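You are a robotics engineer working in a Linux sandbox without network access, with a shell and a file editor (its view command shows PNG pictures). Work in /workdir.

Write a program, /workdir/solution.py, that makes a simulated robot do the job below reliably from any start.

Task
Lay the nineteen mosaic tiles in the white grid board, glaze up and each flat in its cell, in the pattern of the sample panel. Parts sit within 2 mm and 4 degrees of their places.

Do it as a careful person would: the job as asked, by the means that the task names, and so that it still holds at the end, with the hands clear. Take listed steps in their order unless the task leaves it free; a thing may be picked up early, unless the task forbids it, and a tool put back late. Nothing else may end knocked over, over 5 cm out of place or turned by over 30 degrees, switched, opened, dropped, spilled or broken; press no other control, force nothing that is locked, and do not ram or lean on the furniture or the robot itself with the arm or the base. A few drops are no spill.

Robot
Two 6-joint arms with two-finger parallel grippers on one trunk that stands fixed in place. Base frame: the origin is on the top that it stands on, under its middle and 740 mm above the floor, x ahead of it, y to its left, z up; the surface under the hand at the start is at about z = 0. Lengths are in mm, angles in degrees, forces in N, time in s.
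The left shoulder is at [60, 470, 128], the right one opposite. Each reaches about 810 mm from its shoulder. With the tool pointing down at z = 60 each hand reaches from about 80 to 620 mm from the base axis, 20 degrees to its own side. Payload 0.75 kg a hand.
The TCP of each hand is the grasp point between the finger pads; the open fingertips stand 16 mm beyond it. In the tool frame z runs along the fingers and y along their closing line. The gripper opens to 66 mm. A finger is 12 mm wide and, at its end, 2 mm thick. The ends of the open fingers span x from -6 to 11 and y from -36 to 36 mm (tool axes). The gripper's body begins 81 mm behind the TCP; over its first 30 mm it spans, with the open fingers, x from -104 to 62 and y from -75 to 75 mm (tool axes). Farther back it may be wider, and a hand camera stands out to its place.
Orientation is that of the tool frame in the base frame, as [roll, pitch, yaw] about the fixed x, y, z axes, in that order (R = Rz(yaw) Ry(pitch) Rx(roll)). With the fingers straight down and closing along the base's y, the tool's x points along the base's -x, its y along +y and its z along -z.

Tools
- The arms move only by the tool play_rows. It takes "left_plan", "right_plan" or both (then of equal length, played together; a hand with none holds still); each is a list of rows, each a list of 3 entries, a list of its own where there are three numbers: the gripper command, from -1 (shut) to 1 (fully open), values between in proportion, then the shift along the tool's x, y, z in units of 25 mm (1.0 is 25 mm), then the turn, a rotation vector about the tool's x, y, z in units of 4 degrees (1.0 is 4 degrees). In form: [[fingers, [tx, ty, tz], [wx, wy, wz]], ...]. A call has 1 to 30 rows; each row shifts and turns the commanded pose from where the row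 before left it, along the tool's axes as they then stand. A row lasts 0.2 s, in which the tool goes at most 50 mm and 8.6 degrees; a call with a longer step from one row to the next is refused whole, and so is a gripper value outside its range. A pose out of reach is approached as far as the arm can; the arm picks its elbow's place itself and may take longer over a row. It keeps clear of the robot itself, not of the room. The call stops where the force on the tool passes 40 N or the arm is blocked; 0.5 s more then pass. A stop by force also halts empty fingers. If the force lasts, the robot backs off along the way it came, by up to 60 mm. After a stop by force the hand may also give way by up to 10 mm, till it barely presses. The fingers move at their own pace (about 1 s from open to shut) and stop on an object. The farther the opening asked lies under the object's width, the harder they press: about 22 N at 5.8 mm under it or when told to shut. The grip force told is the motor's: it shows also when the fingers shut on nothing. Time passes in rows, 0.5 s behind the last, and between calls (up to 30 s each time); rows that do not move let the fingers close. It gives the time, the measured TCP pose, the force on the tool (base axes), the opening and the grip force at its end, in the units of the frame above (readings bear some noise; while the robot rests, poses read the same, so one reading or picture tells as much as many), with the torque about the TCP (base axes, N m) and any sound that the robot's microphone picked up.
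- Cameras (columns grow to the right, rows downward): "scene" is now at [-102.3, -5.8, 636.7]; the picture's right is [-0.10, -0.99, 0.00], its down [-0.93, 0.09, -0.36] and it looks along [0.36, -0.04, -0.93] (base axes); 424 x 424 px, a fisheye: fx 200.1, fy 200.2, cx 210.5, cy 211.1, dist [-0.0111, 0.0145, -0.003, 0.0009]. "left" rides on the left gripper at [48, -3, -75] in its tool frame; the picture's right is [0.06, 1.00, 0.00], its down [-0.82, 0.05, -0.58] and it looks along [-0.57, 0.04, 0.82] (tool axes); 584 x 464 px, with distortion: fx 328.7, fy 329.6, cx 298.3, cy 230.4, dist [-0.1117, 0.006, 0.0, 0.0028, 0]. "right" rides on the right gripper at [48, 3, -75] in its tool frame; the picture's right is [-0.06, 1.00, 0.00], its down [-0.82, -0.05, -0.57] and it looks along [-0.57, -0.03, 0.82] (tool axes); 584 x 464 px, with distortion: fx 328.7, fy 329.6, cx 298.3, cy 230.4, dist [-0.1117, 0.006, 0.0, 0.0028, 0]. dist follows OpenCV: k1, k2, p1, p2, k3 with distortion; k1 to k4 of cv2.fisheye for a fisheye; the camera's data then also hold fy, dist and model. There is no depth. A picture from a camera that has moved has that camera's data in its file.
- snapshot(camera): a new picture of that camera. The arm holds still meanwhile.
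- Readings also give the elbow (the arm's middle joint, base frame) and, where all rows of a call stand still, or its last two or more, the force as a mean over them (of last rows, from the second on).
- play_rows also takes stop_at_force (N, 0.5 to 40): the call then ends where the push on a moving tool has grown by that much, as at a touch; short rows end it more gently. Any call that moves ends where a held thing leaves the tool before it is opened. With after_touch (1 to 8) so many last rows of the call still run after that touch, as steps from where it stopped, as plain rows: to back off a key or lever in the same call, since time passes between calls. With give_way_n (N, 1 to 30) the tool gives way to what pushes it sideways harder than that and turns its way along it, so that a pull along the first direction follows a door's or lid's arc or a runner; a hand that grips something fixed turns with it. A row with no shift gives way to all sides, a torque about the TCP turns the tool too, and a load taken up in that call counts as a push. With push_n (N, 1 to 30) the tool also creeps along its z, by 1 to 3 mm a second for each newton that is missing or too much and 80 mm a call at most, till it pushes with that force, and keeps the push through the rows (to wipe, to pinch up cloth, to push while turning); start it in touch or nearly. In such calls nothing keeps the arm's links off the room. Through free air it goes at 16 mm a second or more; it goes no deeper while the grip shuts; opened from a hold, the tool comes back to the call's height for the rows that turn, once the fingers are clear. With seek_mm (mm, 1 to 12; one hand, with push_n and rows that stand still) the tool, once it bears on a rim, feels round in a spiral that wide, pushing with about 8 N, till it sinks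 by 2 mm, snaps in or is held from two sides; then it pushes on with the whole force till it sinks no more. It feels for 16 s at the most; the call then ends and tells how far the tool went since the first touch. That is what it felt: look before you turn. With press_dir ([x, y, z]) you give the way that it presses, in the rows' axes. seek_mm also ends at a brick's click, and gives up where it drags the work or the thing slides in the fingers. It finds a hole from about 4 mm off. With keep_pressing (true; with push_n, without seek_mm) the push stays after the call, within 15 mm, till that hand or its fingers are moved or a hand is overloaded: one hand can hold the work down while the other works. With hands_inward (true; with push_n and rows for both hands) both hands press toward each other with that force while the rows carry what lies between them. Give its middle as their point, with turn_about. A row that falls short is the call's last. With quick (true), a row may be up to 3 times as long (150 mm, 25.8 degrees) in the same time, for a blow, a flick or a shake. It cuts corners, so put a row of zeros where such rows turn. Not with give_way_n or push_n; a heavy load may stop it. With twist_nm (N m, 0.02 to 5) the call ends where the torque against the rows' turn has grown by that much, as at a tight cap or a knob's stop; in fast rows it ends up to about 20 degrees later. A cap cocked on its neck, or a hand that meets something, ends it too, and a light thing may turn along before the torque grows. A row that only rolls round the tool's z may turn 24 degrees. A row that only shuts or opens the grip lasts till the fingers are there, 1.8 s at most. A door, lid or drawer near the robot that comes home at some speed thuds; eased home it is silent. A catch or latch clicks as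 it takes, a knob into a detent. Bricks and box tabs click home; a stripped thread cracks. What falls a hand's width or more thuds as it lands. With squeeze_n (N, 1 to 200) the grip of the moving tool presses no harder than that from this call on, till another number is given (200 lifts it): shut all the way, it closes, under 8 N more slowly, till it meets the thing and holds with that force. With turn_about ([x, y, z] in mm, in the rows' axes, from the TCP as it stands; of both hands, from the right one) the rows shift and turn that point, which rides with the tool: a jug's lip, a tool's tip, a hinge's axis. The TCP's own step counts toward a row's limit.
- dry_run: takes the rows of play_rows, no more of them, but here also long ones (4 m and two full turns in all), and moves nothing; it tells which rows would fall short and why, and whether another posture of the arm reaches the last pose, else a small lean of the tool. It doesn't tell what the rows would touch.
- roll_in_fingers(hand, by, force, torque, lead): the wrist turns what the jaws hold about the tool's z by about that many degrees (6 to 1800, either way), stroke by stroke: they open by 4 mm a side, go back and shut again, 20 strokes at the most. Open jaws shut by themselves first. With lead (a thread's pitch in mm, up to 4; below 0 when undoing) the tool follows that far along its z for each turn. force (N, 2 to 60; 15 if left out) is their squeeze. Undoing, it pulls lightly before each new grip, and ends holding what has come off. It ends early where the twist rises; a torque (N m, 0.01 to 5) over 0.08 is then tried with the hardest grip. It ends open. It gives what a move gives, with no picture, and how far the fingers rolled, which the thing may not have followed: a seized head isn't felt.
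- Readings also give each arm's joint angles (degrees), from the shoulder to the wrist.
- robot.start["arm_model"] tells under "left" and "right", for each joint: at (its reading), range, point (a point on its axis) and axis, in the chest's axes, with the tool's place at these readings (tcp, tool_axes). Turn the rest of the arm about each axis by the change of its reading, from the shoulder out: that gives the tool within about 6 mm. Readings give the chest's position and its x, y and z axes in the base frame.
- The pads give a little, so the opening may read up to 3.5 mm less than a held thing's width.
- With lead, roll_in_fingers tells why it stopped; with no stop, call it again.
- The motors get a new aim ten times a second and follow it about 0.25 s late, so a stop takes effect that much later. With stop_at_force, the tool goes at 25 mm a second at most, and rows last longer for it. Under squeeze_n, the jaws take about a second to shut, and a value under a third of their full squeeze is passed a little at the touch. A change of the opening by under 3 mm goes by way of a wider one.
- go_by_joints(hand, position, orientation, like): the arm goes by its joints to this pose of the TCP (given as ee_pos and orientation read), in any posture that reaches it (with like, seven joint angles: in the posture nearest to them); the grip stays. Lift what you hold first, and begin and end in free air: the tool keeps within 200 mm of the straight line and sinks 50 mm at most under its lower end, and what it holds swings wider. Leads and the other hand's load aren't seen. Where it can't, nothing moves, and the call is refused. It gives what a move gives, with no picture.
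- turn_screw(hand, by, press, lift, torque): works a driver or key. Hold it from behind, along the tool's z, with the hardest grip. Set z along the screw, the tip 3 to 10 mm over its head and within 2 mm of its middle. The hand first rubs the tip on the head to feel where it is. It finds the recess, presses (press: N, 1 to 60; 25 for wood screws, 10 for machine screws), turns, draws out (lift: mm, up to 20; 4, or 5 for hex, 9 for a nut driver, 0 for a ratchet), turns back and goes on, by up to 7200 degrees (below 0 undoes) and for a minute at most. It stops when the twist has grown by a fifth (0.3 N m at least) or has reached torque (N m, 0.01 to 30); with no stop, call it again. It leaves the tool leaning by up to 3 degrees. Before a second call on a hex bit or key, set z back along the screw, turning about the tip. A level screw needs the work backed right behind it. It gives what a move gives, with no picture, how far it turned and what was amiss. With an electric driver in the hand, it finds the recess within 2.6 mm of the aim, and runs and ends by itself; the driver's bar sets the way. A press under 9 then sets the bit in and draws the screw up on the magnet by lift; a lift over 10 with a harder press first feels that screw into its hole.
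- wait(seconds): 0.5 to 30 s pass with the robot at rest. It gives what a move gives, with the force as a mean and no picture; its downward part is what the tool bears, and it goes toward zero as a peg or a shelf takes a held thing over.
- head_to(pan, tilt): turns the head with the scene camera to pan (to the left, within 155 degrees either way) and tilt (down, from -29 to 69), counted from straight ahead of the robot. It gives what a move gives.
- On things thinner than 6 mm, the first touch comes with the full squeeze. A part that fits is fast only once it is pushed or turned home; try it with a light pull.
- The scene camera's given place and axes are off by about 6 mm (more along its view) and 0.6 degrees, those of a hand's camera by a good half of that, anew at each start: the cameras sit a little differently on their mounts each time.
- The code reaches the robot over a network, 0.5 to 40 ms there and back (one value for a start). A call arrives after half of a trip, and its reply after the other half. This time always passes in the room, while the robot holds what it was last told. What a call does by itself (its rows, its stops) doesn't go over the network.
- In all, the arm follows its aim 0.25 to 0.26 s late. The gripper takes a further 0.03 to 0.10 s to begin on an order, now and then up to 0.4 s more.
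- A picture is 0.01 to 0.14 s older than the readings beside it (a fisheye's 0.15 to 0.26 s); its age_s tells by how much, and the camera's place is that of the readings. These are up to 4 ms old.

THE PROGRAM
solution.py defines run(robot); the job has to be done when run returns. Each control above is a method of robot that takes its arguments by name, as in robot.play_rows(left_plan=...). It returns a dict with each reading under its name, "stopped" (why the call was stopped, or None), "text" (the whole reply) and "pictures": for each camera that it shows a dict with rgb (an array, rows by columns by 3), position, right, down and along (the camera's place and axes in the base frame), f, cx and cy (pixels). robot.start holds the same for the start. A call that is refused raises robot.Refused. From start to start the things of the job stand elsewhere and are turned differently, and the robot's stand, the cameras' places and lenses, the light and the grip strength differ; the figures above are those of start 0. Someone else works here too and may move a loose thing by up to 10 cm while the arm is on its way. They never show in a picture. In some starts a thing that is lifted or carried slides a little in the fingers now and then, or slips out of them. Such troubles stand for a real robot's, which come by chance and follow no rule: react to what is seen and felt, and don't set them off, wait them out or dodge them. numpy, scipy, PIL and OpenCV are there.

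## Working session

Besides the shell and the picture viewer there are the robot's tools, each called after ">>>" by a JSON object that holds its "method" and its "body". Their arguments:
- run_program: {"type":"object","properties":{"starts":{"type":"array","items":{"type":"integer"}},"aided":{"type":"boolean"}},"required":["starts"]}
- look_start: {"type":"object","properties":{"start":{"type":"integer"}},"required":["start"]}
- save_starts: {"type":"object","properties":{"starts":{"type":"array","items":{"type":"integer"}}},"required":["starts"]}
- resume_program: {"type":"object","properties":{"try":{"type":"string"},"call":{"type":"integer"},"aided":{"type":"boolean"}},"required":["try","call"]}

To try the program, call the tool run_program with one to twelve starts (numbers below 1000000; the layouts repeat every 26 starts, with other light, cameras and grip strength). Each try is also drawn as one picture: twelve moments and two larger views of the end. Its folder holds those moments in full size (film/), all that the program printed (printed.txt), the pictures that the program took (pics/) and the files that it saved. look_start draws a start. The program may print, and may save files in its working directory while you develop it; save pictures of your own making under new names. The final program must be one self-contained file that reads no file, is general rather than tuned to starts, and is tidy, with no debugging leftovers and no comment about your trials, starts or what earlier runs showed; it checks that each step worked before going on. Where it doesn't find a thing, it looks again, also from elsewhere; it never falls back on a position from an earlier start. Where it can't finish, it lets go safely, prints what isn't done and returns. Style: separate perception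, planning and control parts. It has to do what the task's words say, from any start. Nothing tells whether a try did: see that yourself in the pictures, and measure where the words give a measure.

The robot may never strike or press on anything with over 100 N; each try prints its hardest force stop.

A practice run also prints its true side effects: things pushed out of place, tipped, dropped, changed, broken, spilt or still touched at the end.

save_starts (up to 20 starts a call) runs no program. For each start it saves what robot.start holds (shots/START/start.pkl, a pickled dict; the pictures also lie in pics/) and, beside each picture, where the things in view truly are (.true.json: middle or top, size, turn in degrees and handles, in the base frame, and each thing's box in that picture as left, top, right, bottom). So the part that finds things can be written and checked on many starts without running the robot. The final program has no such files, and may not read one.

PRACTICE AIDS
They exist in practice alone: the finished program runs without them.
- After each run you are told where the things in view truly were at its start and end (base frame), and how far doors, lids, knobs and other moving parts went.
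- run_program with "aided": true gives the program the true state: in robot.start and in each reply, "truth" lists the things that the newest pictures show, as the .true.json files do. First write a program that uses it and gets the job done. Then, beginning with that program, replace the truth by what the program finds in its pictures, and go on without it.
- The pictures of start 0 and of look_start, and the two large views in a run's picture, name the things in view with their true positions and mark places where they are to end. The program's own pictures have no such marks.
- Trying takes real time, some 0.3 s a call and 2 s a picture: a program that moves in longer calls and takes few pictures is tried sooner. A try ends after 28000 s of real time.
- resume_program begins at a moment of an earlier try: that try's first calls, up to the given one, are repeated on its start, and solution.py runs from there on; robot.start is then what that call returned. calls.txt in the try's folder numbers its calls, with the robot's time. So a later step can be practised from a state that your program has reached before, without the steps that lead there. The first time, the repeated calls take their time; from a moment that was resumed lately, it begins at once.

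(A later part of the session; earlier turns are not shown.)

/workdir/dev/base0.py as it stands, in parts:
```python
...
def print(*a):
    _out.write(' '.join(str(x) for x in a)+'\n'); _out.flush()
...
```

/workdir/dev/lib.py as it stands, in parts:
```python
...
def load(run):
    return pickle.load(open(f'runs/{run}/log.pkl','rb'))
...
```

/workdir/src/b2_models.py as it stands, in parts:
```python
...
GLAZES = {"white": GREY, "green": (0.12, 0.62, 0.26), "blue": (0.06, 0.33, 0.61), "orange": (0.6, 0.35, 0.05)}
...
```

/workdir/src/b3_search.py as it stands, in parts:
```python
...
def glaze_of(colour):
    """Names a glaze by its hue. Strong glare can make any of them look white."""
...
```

```bash
cd /workdir && cat src/c_planning.py src/d_control.py
```

```text
# ======================================================================
# Planning
# ======================================================================

GRIP_DEPTH = 7.0                  # of the fingertips under a tile's top
PITCHES = np.array([0, 10, -10, 20, -20, 30, -30]) * DEG
STEEP_PITCHES = np.array([5, -5, 15, -15, 25, -25, 35, -35, 40, -40, 45, -45]) * DEG
NARROW_OPENING = 2 * TILE_RADIUS + 8
CARRY_HEIGHT = 60.0               # of the fingertips over the table
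LOOK_BACK = 75.0
RELAY_COST = 7.0
RELAY_SPOTS = [shift(x, y, TILE_THICKNESS) for x in (-121, 121) for y in (-109, 109)]

CAMERA = np.array([48.0, 0.0, -75.0])
# Balls (x, y, z, radius) in the tool's frame that enclose the hand's body and its open fingers.
BODY = np.array([(52, 0, -81, 17), (0, -58, -90, 26), (0, 58, -90, 26), (-45, 0, -122, 22), (-88, -12, -118, 30),
                 (-88, 12, -118, 30), (0, 0, -110, 42), (0, 0, -155, 42), (0, 0, -200, 42)])
HAND = np.r_[BODY, [(x, sign * y, z, radius) for sign in (-1, 1)
                    for x, y, z, radius in ((4, 32, 10, 4), (2, 44, -25, 18), (0, 48, -55, 28))]]
FOOT_BERTH = np.array([(-15, 0, -138, 201), (0, -34, -38, 156), (0, 34, -38, 156)])   # what the robot keeps off its feet


def box_distance(points, box):
    beyond = np.maximum(box[0] - points, points - box[1])
    return np.linalg.norm(np.maximum(beyond, 0), axis=1) + np.minimum(beyond.max(1), 0)


def hexagon_distance(points, frame):
    return (apply(inverse(frame), points) @ FLATS.T).max(1) - TILE_RADIUS


def at_height(tool, height):
    return shift(z=height - apply(tool, FINGERTIP)[2]) @ tool


def lifted(tool):
    return at_height(tool, max(CARRY_HEIGHT, apply(tool, FINGERTIP)[2]))


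@dataclass(frozen=True)
class Grip:
    """How the fingers take a tile: across which flat sides, how pitched, how far off-centre and askew."""
    flat: int
    pitch: float
    slide: float = 0.0            # toward the camera
    twist: float = 0.0

    @cached_property
    def tool(self):
        """The tool's pose in the tile's frame."""
        depth = min(GRIP_DEPTH, TILE_THICKNESS - 1 - FINGERTIP_WIDTH / 2 * abs(np.sin(self.pitch)))
        tips = tool_down((self.slide, 0, -depth), self.twist, self.pitch)
        return turn(2, (self.flat * 60 - 90) * DEG) @ tips @ pose(-FINGERTIP)

    @property
    def held(self):
        """The tile's pose in the tool's frame, once the fingers have squared it up."""
        return inverse(replace(self, twist=0.0).tool)

    @property
    def excess(self):
        """By how much the grip is too steep for the camera to guide a tile into a cell."""
        return self.pitch - np.clip(self.pitch, PITCHES.min(), PITCHES.max())

    @property
    def set_down(self):
        """A pose, in the tool's frame, to bring onto a surface; from a steep grip the tile lands edge first."""
        return replace(self, pitch=self.pitch - self.excess).held @ shift(z=-30 * abs(np.sin(self.excess)))

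    def clutter(self, tile, opening=NARROW_OPENING, margin=2.0):
        """How many points of what lies beside a tile are in the way of the fingers."""
        x, y, z = (apply(inverse(self.tool), tile.clutter) - FINGERTIP).T
        reach = FINGERTIP_WIDTH / 2 + margin
        return np.sum((z < 1) & (x < reach - z * FINGER_BACK[0]) & (x > -reach - z * FINGER_PALM[0])
                      & (abs(y) < opening / 2 + 1.5 + margin - z * FINGER_BACK[1]))


PLAIN_GRIPS = [Grip(*style) for style in itertools.product(range(6), PITCHES)]
ODD_GRIPS = [Grip(*style) for style in itertools.product(
    range(6), np.r_[PITCHES, STEEP_PITCHES], (0, -6, 6), (0, -9 * DEG, 9 * DEG))]


@dataclass
class Move:
    cost: float
    side: str
    tile: Tile
    grip: Grip
    cell: int = None              # None where the tile goes to a relay spot
    spot: np.ndarray = None       # where it goes, in the board's frame


class Planner:
    """Chooses grips, poses and paths that the arms reach and that keep them clear of the room."""

    def __init__(self, kinematics, panel, table):
        self.kinematics, self.panel, self.table = kinematics, panel, table
        shoulders = np.array([kin.shoulder for kin in kinematics.values()])
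        self.fence = np.array([[-300, shoulders[:, 1].min() - 135], [panel[0, 3] + 95, shoulders[:, 1].max() + 135]])
        self.posts = np.array([(0, 0, z, 56) for z in range(0, 420, 35)]
                              + [(x, y, z, 74) for x, y, _ in shoulders for z in range(0, 180, 35)])
        self.rated = {}

    def shift_room(self, offset):
        self.panel, self.table = shift(*offset) @ self.panel, self.table + offset

    def widen(self, place):
        """Makes room for a hand round a thing, but not beyond the table, where a wall may stand."""
        room = np.clip(place[:2] + [[-112], [112]], self.table[0] + 8, self.table[1] - 8)
        self.fence = np.array([np.minimum(self.fence[0], room[0]), np.maximum(self.fence[1], room[1])])

    def panel_distance(self, points):
        return box_distance(apply(inverse(self.panel), points), PANEL_BOX)

    def clearance(self, kin, q, tool):
        """The least room, beyond what they need, between the hand or elbow and what stands about."""
        balls, radii = apply(tool, HAND[:, :3]), HAND[:, 3]
        elbow, foot = kin.elbow(q)[:2], np.r_[kin.shoulder[:2], 18]
        return min((balls[:, 2] - radii)[:len(BODY)].min() - 28,
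                   (np.linalg.norm(apply(tool, FOOT_BERTH[:, :3]) - foot, axis=1) - FOOT_BERTH[:, 3]).min(),
                   (np.minimum(balls[:, :2] - self.fence[0], self.fence[1] - balls[:, :2]).min(1) - radii).min(),
                   np.min([elbow - self.fence[0], self.fence[1] - elbow]) - 40,
                   (self.panel_distance(balls) - radii).min() - 6,
                   (cdist(balls, self.posts[:, :3]) - radii[:, None] - self.posts[:, 3]).min())

    def strain(self, side, *tools, slack=0.0):
        """How awkward the worst of these poses is; infinite if one is out of reach or collides.
        A slack of 1 uses up part of the margins, for poses that have turned out otherwise than planned."""
        kin, worst = self.kinematics[side], 0.0
        for tool in tools:
            q = kin.joints(tool)
            leeway = kin.leeway(q)
            clearance = self.clearance(kin, q, tool) if leeway > -3.5 * DEG * slack else -np.inf
            if clearance < -5 * slack:
                return np.inf
            worst = max(worst, (max(32 - clearance, 0) / 14) ** 2 + max(1 - leeway / (14 * DEG), 0) ** 2 * 2)
        return worst

    def route(self, side, start, end, step=32):
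        """Poses, one a row, that lead from start to end, drawing the hand in, out or up where needed; or None."""
        kin, best = self.kinematics[side], (-np.inf, None)
        height = min(max(apply(t, FINGERTIP)[2] for t in (start, end)), 150)
        inward = -np.sign(kin.shoulder[1]) * 20 * DEG
        for azimuth, level, radius in [(None, None, None),
                                       *itertools.product((None, inward), (height, 200), (520, 440, 360, 290))]:
            stops = [start, end]
            if radius:
                stops[1:1] = [at_height(kin.from_polar(azimuth or polar[0], radius, 0, polar[3]) @ turn(1, np.pi), level)
                              for polar in map(kin.polar, stops)]
            poses = [tool for a, b in zip(stops, stops[1:]) for tool in kin.sweep(a, b, step)]
            joints = [kin.joints(tool) for tool in [start] + poses]
            room = [self.clearance(kin, q, tool) for q, tool in zip(joints, [start] + poses)]
            leeway = [kin.leeway(q) for q in joints]
            if min(leeway) < min(leeway[0], leeway[-1], 0) - 2 * DEG:
                continue
            spare = min(room) - min(room[0], room[-1], 20)
            if spare > -3:
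                return poses
            if spare > best[0] and min(room) > -6:
                best = spare, poses
        return best[1]

    def viewpoint(self, side, target, distance, swing=0.0, unlike=None):
        """A tool pose from which the hand camera looks down at a target, or None. With unlike,
        the place of another camera, the two see the target from clearly different directions."""
        kin, best = self.kinematics[side], (np.inf, None)
        azimuth = np.arctan2(*(target - kin.shoulder)[1::-1])
        for yaw, pitch in itertools.product((0, 25, -25, 60, -60, 100, -100, 150, -150), (20, 10, 0, -10, -20)):
            tool = tool_down(target, azimuth + swing + yaw * DEG, pitch * DEG)
            tool = tool @ shift(0.44 * distance - CAMERA[0], 0, -0.9 * distance - CAMERA[2])
            cost = abs(yaw) / 50 + (20 - pitch) / 12
            if unlike is not None:
                base = np.linalg.norm(parallax(apply(tool, CAMERA), target) - parallax(unlike, target))
                cost += 25 * max(0.62 - base, 0) if base > 0.4 else np.inf
            if cost < best[0] and apply(tool, FINGERTIP)[2] > CARRY_HEIGHT - 1:
                cost += self.strain(side, tool)
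                best = (cost, tool) if cost < best[0] else best
        return best[1]

    def calibration_poses(self, side, board, count=6):
        """Varied poses from which a hand's camera sees the board; the first has the widest view."""
        kin = self.kinematics[side]
        toward = unit((kin.shoulder - board[:3, 3]) * [1, 1, 0])
        first = self.viewpoint(side, board[:3, 3] + 40 * toward, 300)
        options = []
        for out, across, yaw, pitch, distance in itertools.product(
                (-20, 40, 80), (-60, 60), (-140, -70, 0, 70, 140), (-15, 0, 22), (190, 270)):
            target = board[:3, 3] + out * toward + across * np.cross(UP, toward)
            tool = tool_down(target, np.arctan2(-toward[1], -toward[0]) + yaw * DEG, pitch * DEG)
            tool = tool @ shift(0.5 * distance - CAMERA[0], 0, -0.866 * distance - CAMERA[2])
            if apply(tool, FINGERTIP)[2] > CARRY_HEIGHT + 15 and self.strain(side, tool) < 0.3:
                options.append(tool)
        chosen = [] if first is None else [first]
        weights = np.array([3, 2, 2, 2, 2, 0.6])
        while options and len(chosen) < count:
            gaps = [min((np.linalg.norm((kin.joints(a) - kin.joints(b)) * weights) for b in chosen), default=0)
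                    for a in options]
            chosen.append(options.pop(int(np.argmax(gaps))))
        return chosen[:1] + sorted(chosen[1:], key=lambda tool: kin.joints(tool)[5])

    def pick_cost(self, side, tile, grip, others, slack=0.0):
        tool = tile.frame @ grip.tool
        cost = self.strain(side, tool, tool @ shift(z=-LOOK_BACK), lifted(tool), slack=slack)
        if np.isinf(cost):
            return cost
        tips = apply(tool, [FINGERTIP + [x, y, 0] for x in (-6, 6) for y in (-38, -30, 30, 38)])
        blocked = any(hexagon_distance(tips, other).min() < 2 and other[2, 3] > tips[:, 2].min() - 2
                      for other in tile.neighbours(others))
        failures = sum((abs(failed[:3, 1] @ tool[:3, 1]) > 0.9) + (np.trace(failed[:3, :3].T @ tool[:3, :3]) > 2.98)
                       for failed in tile.setbacks)
        oddness = abs(grip.slide) / 8 + 8 * abs(grip.twist) + 30 * max(-grip.excess, 0)
        crowding = min(grip.clutter(tile, margin=3.5), 6) / 3 + 5 * np.sqrt(grip.clutter(tile, margin=1.0))
        return (cost + 12 * blocked + crowding + 4 * failures + oddness
                + 2 * abs(tool[2, 1]) + (tilt_of(tool) / (25 * DEG)) ** 2)

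    def grips(self, tile, others):
        """The best grip on a tile, with its cost, for each side and pitch. Steep, off-centre
        and askew grips are weighed only where no plain one is good."""
        key = (tile.frame.tobytes(), tile.clutter.tobytes(), len(tile.setbacks), len(tile.neighbours(others)),
               (self.fence // 5).tobytes())
        if key not in self.rated:
            best = self.rated[key] = {}
            sides = [side for side in SIDES if np.linalg.norm(tile.place - self.kinematics[side].shoulder) < 810]
            for choice, slack, enough in ((PLAIN_GRIPS, 0, 6), (ODD_GRIPS, 0, 25), (ODD_GRIPS, 0.9, 0)):
                for side, grip in itertools.product(sides, choice):
                    cost = self.pick_cost(side, tile, grip, others, slack)
                    if cost < best.get((side, grip.pitch), [np.inf])[0]:
                        best[side, grip.pitch] = cost, grip
                if any(cost < enough for cost, _ in best.values()):
                    break
        return self.rated[key]

    def best_drop(self, side, board, spot, held, others, slack=0.0):
        """Cost and turn of the best way to lay a held tile on a spot of the board: with
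        few tiles beside the fingers, and with the camera over the board."""
        options = []
        for k in range(6):
            tool = board @ spot @ turn(2, k * 60 * DEG) @ inverse(held)
            cost = self.strain(side, tool, lifted(tool), slack=slack)
            if cost < np.inf:
                beside = apply(tool, [FINGERTIP + [0, y, 0] for y in (-42, 42)])
                neighbours = sum(np.linalg.norm(beside[:, :2] - other[:2, 3], axis=1).min() < 32 for other in others)
                outside = np.linalg.norm(apply(tool, FINGERTIP + [50, 0, 0])[:2] - board[:2, 3]) > 130
                cost += 0.6 * neighbours + 0.7 * outside + abs(self.kinematics[side].joints(tool)[5]) / 8
            options.append((cost, k * 60 * DEG))
        return min(options)

    def ways(self, tiles, board, spot, others, cell=None):
        """The moves that bring one of the tiles straight to a spot, which may be a cell's seat."""
        drops = {}
        for tile in tiles:
            for (side, pitch), (cost, grip) in self.grips(tile, others).items():
                if cell is not None and grip.excess:
                    continue
                if (side, pitch) not in drops:
                    drops[side, pitch] = (self.best_drop(side, board, spot, Grip(0, pitch).set_down, others)[0]
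                                          + (cell is not None) * (pitch / ((14 if pitch < 0 else 18) * DEG)) ** 2)
                cost += drops[side, pitch] + 2 * len(tile.setbacks) - tile.place[1] / 400
                if cost < np.inf:
                    yield Move(cost, side, tile, grip, cell, spot)

    def free_spots(self, board, others):
        return [spot for spot in RELAY_SPOTS
                if all(np.linalg.norm((board @ spot)[:2, 3] - other[:2, 3]) > 62 for other in others)]

    def set_down(self, side, board, spots, grip, others):
        """The best of these relay spots for a held tile, and the tool's pose there; or None."""
        drops = [(*self.best_drop(side, board, spot, grip.set_down, others, 1), spot) for spot in spots]
        cost, twist, spot = min(drops, key=lambda drop: drop[0], default=(np.inf, 0, None))
        return (spot, board @ spot @ turn(2, twist) @ inverse(grip.set_down)) if cost < np.inf else None

    def moves_to(self, cell, board, candidates, others):
        """Moves that bring one of the candidates to a cell, or, where no grip suits both places,
        to a corner of the board from which it is picked up anew."""
        moves = list(self.ways(candidates, board, seat(cell), others, cell))
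        if candidates and min((move.cost for move in moves), default=np.inf) > RELAY_COST:
            for spot in self.free_spots(board, others):
                relayed = Tile(board @ spot, candidates[0].colour, 0)
                onward = min((move.cost for move in self.ways([relayed], board, seat(cell), others, cell)), default=np.inf)
                if onward < np.inf:
                    moves += [replace(move, cost=move.cost + onward + RELAY_COST)
                              for move in self.ways(candidates, board, spot, others)]
        return moves

    def next_move(self, board, wanted, tiles, laid):
        """The next move: tiles that lie astray on the cells go first, then the board is filled
        from left to right. wanted maps open cells to colours."""
        others = [tile.frame for tile in tiles] + [board @ seat(cell) for cell in laid]
        order = sorted(wanted, key=lambda cell: -(board @ seat(cell))[1, 3])
        covering = {cell: [tile for tile in tiles if np.linalg.norm((tile.frame - board @ seat(cell))[:2, 3]) < 54]
                    for cell in range(len(CELLS))}
        strays = [tile for tile in tiles if any(tile in on for on in covering.values())]
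        for group in [[tile] for tile in sorted(strays, key=lambda tile: -tile.place[2])] + [tiles]:
            for cell in order:
                fitting = [tile for tile in group if tile.colour == wanted[cell] and covering[cell] in ([], [tile])]
                moves = self.moves_to(cell, board, fitting, others)
                if moves:
                    return min(moves, key=lambda move: move.cost)
            moves = [move for spot in self.free_spots(board, others) if group is not tiles
                     for move in self.ways(group, board, spot, others)]
            if moves:
                return min(moves, key=lambda move: move.cost)
        return None


# ======================================================================
# Control
# ======================================================================

class Setback(Exception):
    """A step didn't work; the job goes on from a fresh look."""


class Arm:
    """One arm with its gripper and camera. Poses are true ones: the calibrated errors of the
    readings, the arm's sag and the friction of its joints are made up for here."""

    FULL_OPENING = 66.0
    JITTER = np.array([0.14, 0.3, 0.28, 0.13, 0.22, 0.16]) * DEG    # by which a joint misses a small step
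    JOINT_SETS = [list(s) for n in range(1, 7) for s in itertools.combinations(range(6), n)]

    def __init__(self, robot, side):
        self.robot, self.side = robot, side
        shoulder = np.add(robot.start["arm_model"][side]["point"][1], robot.start["chest position"])
        self.kin = Kinematics(np.round(shoulder))
        self.take(robot.start)
        self.given_mount = inverse(self.reading) @ View(robot.start["pictures"][side]).camera
        self.mount = self.given_mount
        self.errors = np.zeros(9)
        self.cast = np.ones(3)
        self.aim = self.reading
        self.opening = self.FULL_OPENING
        self.trim = np.zeros((2, 6))
        self.heading = np.zeros(6)

    def take(self, reply):
        rotation = Rotation.from_euler("xyz", reply[self.side + "_orientation"], degrees=True)
        self.reading = pose(reply[self.side + "_ee_pos"], rotation.as_matrix())
        self.width = reply[self.side + "_gripper_width"]

    @property
    def q(self):
        """The joint angles as read."""
        return self.kin.joints(self.reading)

    @property
    def tool(self):
        return self.kin.forward(self.q + self.kin.error(self.q, self.errors))

    def joints_for(self, tool):
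        q = self.kin.joints(tool)
        return q - self.kin.error(q - self.errors[:6], self.errors)

    def look(self):
        view = View(self.robot.snapshot(camera=self.side)["pictures"][self.side], self.cast)
        view.camera = self.tool @ self.mount
        hide_fingers(view, self.tool, self.width)
        trace('look', self, view)
        return view

    def lead(self, q):
        """How far each joint's aim must lie from q to get there, going the way it is heading."""
        upper, forearm, hand = self.kin.levers(q)
        load = upper + 0.65 * forearm + 0.25 * hand
        sag = np.array([0, 3.45 * load + 0.06, 2.3 * forearm - 0.27, 0, 1.3 * hand + 0.05, 0])
        friction = np.array([0.21, 1.82 * abs(load) + 0.465, 0.45, 0.14, 0.24, 0.14])
        trim = self.trim.mean(0) + self.heading * (self.trim[1] - self.trim[0]) / 2
        return (self.heading * friction - sag) * DEG + trim

    def anchor(self, aim):
        """Goes by the joints to a pose in free air, after which the commanded pose is known for sure."""
        angles = Rotation.from_matrix(aim[:3, :3]).as_euler("xyz", degrees=True)
        try:
            self.take(self.robot.go_by_joints(hand=self.side, position=aim[:3, 3].tolist(), orientation=angles.tolist()))
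            self.aim = aim
        except self.robot.Refused:
            trace('REFUSED', self.side)
            self.aim = self.kin.forward(self.q + self.lead(self.q))

    def play(self, aims):
        rows, fingers = [], 2 * self.opening / self.FULL_OPENING - 1
        for aim in aims:
            origin, step = self.aim, inverse(self.aim) @ aim
            vector = np.r_[step[:3, 3], rotation_vector(step)]
            parts = int(max(np.linalg.norm(vector[:3]) / 48, np.linalg.norm(vector[3:]) / (8.4 * DEG))) + 1
            for k in range(1, parts + 1):
                step = inverse(self.aim) @ origin @ motion(vector * k / parts)
                rows.append([fingers, (step[:3, 3] / 25).tolist(), (rotation_vector(step) / (4 * DEG)).tolist()])
                self.aim = origin @ motion(vector * k / parts)
        for k in range(0, len(rows), 30):
            reply = self.robot.play_rows(**{self.side + "_plan": rows[k:k + 30]})
            self.take(reply)
            trace('reply', reply)
            if reply["stopped"] or "out of reach" in reply["text"]:
                self.resync()
                raise Setback(f"the {self.side} arm was stopped: {reply['stopped'] or 'out of reach'}")
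        if np.abs(self.kin.joints(self.aim) - self.q - self.lead(self.q)).max() > 4 * DEG:
            self.resync()
            raise Setback(f"the {self.side} arm fell short of its aim")

    def resync(self):
        """After a stop the commanded pose is unknown: rises a little if low, and sets it anew."""
        fingers = 2 * self.opening / self.FULL_OPENING - 1
        rise = np.clip(CARRY_HEIGHT - apply(self.tool, FINGERTIP)[2], 0, 45)
        row = [fingers, (self.reading[2, :3] * rise / 3 / 25).tolist(), [0, 0, 0]]
        self.take(self.robot.play_rows(**{self.side + "_plan": [row] * 3}))
        self.heading, self.trim = np.zeros(6), np.zeros((2, 6))
        self.anchor(self.kin.forward(self.q + self.lead(self.q)))

    def follow(self, poses):
        """Goes through the poses, one a row."""
        start = q = self.q
        aims = []
        for tool in poses:
            following = self.joints_for(tool)
            self.heading = np.where(abs(following - q) > 0.04 * DEG, np.sign(following - q), self.heading)
            q = following
            aims.append(self.kin.forward(q + self.lead(q)))
        self.play(aims + aims[-1:])
        trace('move', self, start, q, 'follow')

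    def glide(self, target, step=8.0):
        """Goes to a nearby pose in a straight line."""
        start = self.tool
        way = difference(target, start)
        count = int(max(np.linalg.norm(way[:3]) / step, np.linalg.norm(way[3:]) / (3 * DEG))) + 1
        self.follow([pose(start[:3, 3] + t * way[:3], motion(t * way)[:3, :3] @ start[:3, :3])
                     for t in np.arange(1, count + 1) / count])

    def settle(self, target, point, tolerance, tries=8):
        """Corrects the pose of a point of the tool with the joints that disturb it least.
        The tolerance is for level offset, height, tilt and yaw."""
        tolerance = np.array(tolerance)[[0, 0, 1, 2, 2, 3]]

        def size(error):
            return max(np.hypot(*error[:2]), abs(error[2]), np.hypot(*error[3:5]), abs(error[5]))

        for attempt in range(tries + 1):
            error = difference(target @ point, self.tool @ point) / tolerance
            if size(error) <= 1 or attempt == tries:
                trace('settled', attempt, round(size(error), 2), error * tolerance * [1, 1, 1, 57.3, 57.3, 57.3])
                return
            q = self.q
            effect = self.kin.jacobian(self.kin.joints(self.tool), point) / tolerance[:, None]
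            best, step = np.inf, None
            for joints in self.JOINT_SETS:
                columns = effect[:, joints]
                change = np.linalg.lstsq(columns, error, rcond=None)[0]
                left = error - columns @ change
                cost = 2 * left @ left + 20 * (size(left) > 0.9) + np.sum((columns * self.JITTER[joints]) ** 2)
                if cost < best:
                    best, step = cost, np.zeros(6)
                    step[joints] = change
            step *= min(1, 4 * DEG / (abs(step).max() + 1e-9))
            self.heading = np.sign(step)
            self.play([self.kin.forward(q + step + self.lead(q + step))])
            trace('move', self, q, q + step, 'settle')
            self.learn(q)

    def learn(self, start):
        """Adjusts the leads of the joints that were just driven to what they showed."""
        miss = self.kin.joints(self.aim) - self.q - self.lead(self.q)
        moved = (self.q - start) * self.heading > 0.05 * DEG
        for j in np.flatnonzero(self.heading):
            if moved[j] or miss[j] * self.heading[j] > 0:
                way = int(self.heading[j] > 0)
                self.trim[way, j] += 0.4 * miss[j]
                self.trim[1 - way, j] += 0.2 * miss[j]
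        self.trim = np.clip(self.trim, -0.8 * DEG, 0.8 * DEG)

    def open_to(self, opening):
        self.opening = opening
        self.play([self.aim])
        trace('opening', opening, self.width)

    @property
    def holds_tile(self):
        return self.opening == 0 and 2 * TILE_RADIUS - 6 < self.width < 2 * TILE_RADIUS + 2.5
```

```bash
cd /workdir && cat dev/t58.py dev/t59.py dev/t56.py dev/lib.py; cat dev/t45.py dev/t48.py
```

```text
exec(open('dev/lib.py').read())
np.set_printoptions(precision=1)
S=pickle.load(open('dev/carry.pkl','rb')); last=[None]
def trace(*a): last[0]=a
def desc(h):
    pv=turn(2,np.arctan2(-h[1,0],h[1,1])); p=apply(inverse(h@pv),FINGERTIP)
    return np.r_[p,np.arctan2(h[0,2],-h[2,2])/DEG,h[1,2]/DEG,wrap(np.arctan2(h[1,1],h[1,0]),60*DEG)/DEG]
F=[];K=[];ch=0
for run,col,pitch,xs in S:
    h=Grip(0,pitch*DEG).held
    for i,x in enumerate(xs):
        v=view_of(run,x); n=fit_held(v,x['tool'],h,col,i==0)
        if n is None: print('NONE',run[9:],x['call'],col,i,last[0][1:]); continue
        if i==0 and last[0][1]!=last[0][2]: print("first",run[9:],x["call"],col[0],*last[0][1:3],desc(n)-[0,0,0,pitch,0,0])
        if i==0: F.append(np.r_[desc(n)-[0,0,0,pitch,0,0],last[0][2],col=='white'])
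        else:
            K.append((last[0][1],col=='white'))
            if n is not h:
                ch+=1
                if len(sys.argv)>1: print(run[9:],x['call'],col[0],i,*last[0][1:3],(desc(n)-desc(h))[[0,2,3]])
        h=n
F=np.array(F);K=np.array(K)
np.set_printoptions(precision=2)
for w in (0,1):
    for i,n in enumerate('x y z pitch roll yaw score'.split()): print(w,n,np.percentile(F[F[:,7]==w,i],[0,2,10,50,90,98,100]))
    print('kept',np.histogram(K[K[:,1]==w,0],np.arange(11)/10+.001)[0])
print(ch,len(K))
exec(open('dev/lib.py').read())
S=pickle.load(open('dev/carry.pkl','rb')); ims=[];labs=[]
want={('0',521),('2',169),('6',700),('0',1194),('20',154),('12',357),('5',666),('11',741)}
for run,col,pitch,xs in S:
    if not any((run[9:],x['call']) in want for x in xs): continue
    h=Grip(0,pitch*DEG).held
    for i,x in enumerate(xs):
        v=view_of(run,x); n=fit_held(v,x['tool'],h,col,i==0); h=h if n is None else n
        if (run[9:],x['call']) in want:
            f=fit_tile(v,x['tool']@h,col,[.01]*3+[1e-4]*3,(3,),RISE); ims.append(draw(v,[f],1.5,crop=(160,20,440,290),mask=False)); labs.append(f"{run[9:]}:{x['call']} {n is not None} p{pitch} w{x['width']}")
mont(ims,'v/a.png',4,1,labs)
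import glob,re,sys,numpy as np
np.set_printoptions(suppress=True,linewidth=200,precision=2)
first=[];jumps=[];tot=0
for f in sorted(glob.glob(sys.argv[1]+'_start*/out.txt')):
    prev=None; per=[]
    for l in open(f):
        m=re.match(r'\[(\d+)\] MOVE \d+ (\w+) (\w+).*(?:grip|pitch) (-?\d+)',l)
        if m: prev=None; col=m[3]; side=m[2]; gp=int(m[4])
        m=re.match(r'\[(\d+)\] +held fit (\S+)',l)
        if m: sc=float(m[2])
        m=re.match(r'\[(\d+)\] +held tips \[(.*)\] pitch (\S+) roll (\S+) yaw (\S+)',l)
        if m:
            v=np.r_[np.array(m[2].split(),float),float(m[3]),float(m[4]),float(m[5])]
            if prev is None: first.append(np.r_[v,sc,gp]); per.append((side,v))
            elif abs(v-prev).max()>0:
                tot+=1
                if (abs(v-prev)>[1,.7,1.2,3,2,1]).any(): jumps.append((f[5:-8],int(m[1]),col,sc,prev,v))
            prev=v
    if 0: print(f[5:-8],*[np.r_[np.median([v for s,v in per if s==sd],0)[[1,4,5]],np.std([v for s,v in per if s==sd],0)[[1,4,5]]] for sd in('left','right')])
F=np.array(first); print(len(F)); 
for i,n in enumerate('x y z pitch roll yaw score'.split()): print(n,np.percentile(F[:,i]-(F[:,7] if i==3 else 0),[0,1,10,50,90,99,100]))
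print(len(jumps),tot)
from collections import Counter
print(Counter(j[2] for j in jumps))
for j in jumps:
    if j[0].startswith('013'): print(*j[:4],j[4],j[5]-j[4])
import pickle,sys,glob,os,time
sys.path.insert(0,'dev'); from mont import mont
def trace(*a): pass
for f in sorted(glob.glob('src/[abc]*.py')): exec(compile(open(f).read(),f,'exec'))
np.set_printoptions(suppress=True,linewidth=200,precision=2)
def toolof(r,h): return pose(r[h+'_ee_pos'],Rotation.from_euler('xyz',r[h+'_orientation'],degrees=True).as_matrix())
def draw(view,fits,scale=1,gamma=.75,crop=None,mask=True):
    im=(255*(view.rgb[...,::-1]/255)**gamma).astype(np.uint8)
    im=cv2.resize(im,None,fx=scale,fy=scale,interpolation=cv2.INTER_CUBIC)
    if mask:
        cs,_=cv2.findContours(cv2.resize(view.hidden,None,fx=scale,fy=scale,interpolation=0),cv2.RETR_LIST,cv2.CHAIN_APPROX_NONE); cv2.drawContours(im,cs,-1,(255,0,255),1)
    for f in fits:
        if f is None or not len(f.edges): continue
        for p,s in zip(view.project(f.edges.inner,f.frame),f.support):
            cv2.circle(im,tuple(np.round(((p+.5)*scale-.5)*16).astype(int).tolist()),20,(0,int(255*s),int(255*(1-s))) ,-1,cv2.LINE_AA,4)
    if crop is not None: im=im[int(crop[1]*scale):int(crop[3]*scale),int(crop[0]*scale):int(crop[2]*scale)]
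    return im
import json
def load(run):
    return pickle.load(open(f'runs/{run}/log.pkl','rb'))
def view_of(run,x):
    if 'png' in x:
        j=dict(x['lens'],rgb=cv2.imdecode(np.frombuffer(x['png'],np.uint8),1),position=np.zeros(3),right=[1,0,0],down=[0,1,0],along=[0,0,1]); v=View(j,1.0 if x.get('balanced') else x['cast']); v.camera=x['camera'].copy(); hide_fingers(v,x['tool'],x['width']); return v
    b=f"runs/{run}/pics/{x['call']:03d}_{x['side']}"; j=json.load(open(b+'.json')); j=j.get('camera',j) if isinstance(j.get('camera'),dict) else j
    j['rgb']=cv2.imread(b+'.png')[...,::-1]; v=View(j); v.camera=x['camera'].copy(); hide_fingers(v,x['tool'],x['width']); return v
def look(L,call): return [x for x in L['looks'] if x['call']==call][0]
exec(open('dev/lib.py').read())
def table_edge(view, outward, nearest, span):
    distances = np.arange(nearest - 10, 900, 2.5)
    points = distances[:, None, None] * outward + np.linspace(*span, 60)[:, None] * np.abs(outward)[[1, 0, 2]]
    logs = np.log(view.sample(view.project(points)) + 20)
    step = np.linalg.norm(np.median(logs[8:] - logs[:-8], 1), axis=1)
    return distances[4:-4],step
for run in sorted(glob.glob('runs/01[36]_start*')):
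    b=[f for f in sorted(glob.glob(run+'/pics/*_scene.json')) if '000_' not in f][0][:-5]; j=json.load(open(b+'.json')); j=j.get('camera',j) if isinstance(j.get('camera'),dict) else j
    j['rgb']=cv2.imread(b+'.png')[...,::-1]; v=View(j); s=run[5:].ljust(12)
    for o,n,sp in (((0,1,0),570,(0,650)),((0,-1,0),520,(0,650)),((1,0,0),620,(-500,550))):
        d,st=table_edge(v,np.array(o,float),n,sp); pk=[i for i in range(1,len(d)-1) if st[i]==st[max(i-6,0):i+7].max() and st[i]>0.06]
        s+=' | '+' '.join(f'{d[i]:.0f}:{st[i]:.2f}' for i in pk[:3]).ljust(28)
    print(s)
exec(open('dev/lib.py').read())
S=sum((pickle.load(open(f,'rb')) for f in glob.glob('dev/colours?.pkl')),[])
q=[0,1,10,50,90,99,100]
W=800; im=np.full((W,3*W//2*1+0,3),255,np.uint8)
cols=dict(white=(120,120,120),green=(0,170,0),blue=(255,0,0),orange=(0,120,255))
ims=[]
for kind in ('loose','held','laid'):
  im=np.full((700,600,3),255,np.uint8)
  def P(x,y): return (int(300+x*500),int(350-y*500))
  for g in np.arange(-.6,.61,.1):
      cv2.line(im,P(g,-.7),P(g,.7),(225,225,225) if abs(g)>.01 else (0,0,0)); cv2.line(im,P(-.7,g),P(.7,g),(225,225,225) if abs(g)>.01 else (0,0,0))
  for s in S:
    if s['kind']!=kind: continue
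    m=np.median(s['pix'],0); x=np.log(m[1]/m[0]); y=np.log(m[2]/m[1])
    cv2.circle(im,P(np.clip(x,-.58,.58),np.clip(y,-.68,.68)),2,cols[s['colour']],-1)
    if kind=='loose' and (s['colour']=='white' and (abs(x+.02)>.07 or abs(y+.03)>.07) or s['colour']=='blue' and y<.08): print(s['run'],s['call'],s['colour'],s['place'].round(),m.round(),round(s['ground']),round(s['d']))
  ims.append(im)
cv2.imwrite('v/a.png',np.hstack(ims))
```

```bash
cd /workdir && cat > dev/t60.py <<'E'
exec(open('dev/lib.py').read())
S=sum((pickle.load(open(f,'rb')) for f in glob.glob('dev/colours?.pkl')),[])
for kind in ('loose','held','laid'):
  print(kind,Counter((s['colour'],glaze_of(np.median(s['pix'],0))) for s in S if s['kind']==kind))
  for c in GLAZES:
    M=np.array([np.median(s['pix'],0) for s in S if s['kind']==kind and s['colour']==c])
    if len(M): print('  ',c,'r/g',np.percentile(M[:,0]/M[:,1],[0,1,50,99,100]),'b/max',np.percentile(M[:,2]/M[:,:2].max(1),[0,1,50,99,100]),'g/r',np.percentile(M[:,1]/M[:,0],[0,1,50,99,100]))
E
python3 dev/t60.py
```

```text
loose Counter({('white', 'white'): 405, ('blue', 'blue'): 384, ('green', 'green'): 363, ('orange', 'orange'): 53, ('blue', 'white'): 7, ('white', 'green'): 6, ('white', 'blue'): 6})
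   white r/g [0.83 0.88 1.02 1.16 1.27] b/max [0.58 0.74 0.95 1.08 1.14] g/r [0.79 0.86 0.98 1.14 1.2 ]
   green r/g [0.38 0.4  0.45 0.73 0.78] b/max [0.55 0.57 0.64 0.88 0.89] g/r [1.27 1.36 2.21 2.51 2.61]
   blue r/g [0.73 0.74 0.8  1.05 1.18] b/max [0.71 0.93 1.2  1.26 1.28] g/r [0.85 0.95 1.26 1.34 1.36]
   orange r/g [1.67 1.67 1.91 2.08 2.09] b/max [0.13 0.14 0.18 0.32 0.32] g/r [0.48 0.48 0.52 0.6  0.6 ]
held Counter({('blue', 'blue'): 373, ('white', 'white'): 354, ('green', 'green'): 331, ('orange', 'orange'): 49, ('orange', 'white'): 1})
   white r/g [0.99 1.   1.03 1.21 1.34] b/max [0.62 0.74 0.92 0.98 0.99] g/r [0.74 0.83 0.97 1.   1.01]
   green r/g [0.31 0.33 0.4  0.65 0.75] b/max [0.45 0.47 0.61 0.78 0.87] g/r [1.34 1.55 2.5  3.02 3.21]
   blue r/g [0.71 0.72 0.78 0.9  0.94] b/max [1.09 1.1  1.22 1.29 1.31] g/r [1.07 1.11 1.29 1.39 1.41]
   orange r/g [1.43 1.61 2.14 2.46 2.47] b/max [0.06 0.06 0.13 0.43 0.54] g/r [0.41 0.41 0.47 0.63 0.7 ]
laid Counter({('white', 'white'): 1026, ('blue', 'blue'): 823, ('green', 'green'): 763, ('orange', 'orange'): 167, ('orange', 'white'): 20})
   white r/g [0.98 0.99 1.01 1.05 1.07] b/max [0.84 0.89 0.97 0.99 1.01] g/r [0.94 0.95 0.99 1.01 1.02]
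   green r/g [0.4  0.42 0.47 0.86 0.89] b/max [0.51 0.56 0.63 0.95 0.97] g/r [1.13 1.17 2.14 2.39 2.49]
   blue r/g [0.75 0.76 0.82 0.96 1.  ] b/max [1.05 1.06 1.19 1.26 1.27] g/r [1.   1.05 1.22 1.32 1.34]
   orange r/g [1.13 1.16 1.98 2.31 2.54] b/max [0.08 0.08 0.17 0.8  0.85] g/r [0.39 0.43 0.5  0.86 0.88]
```

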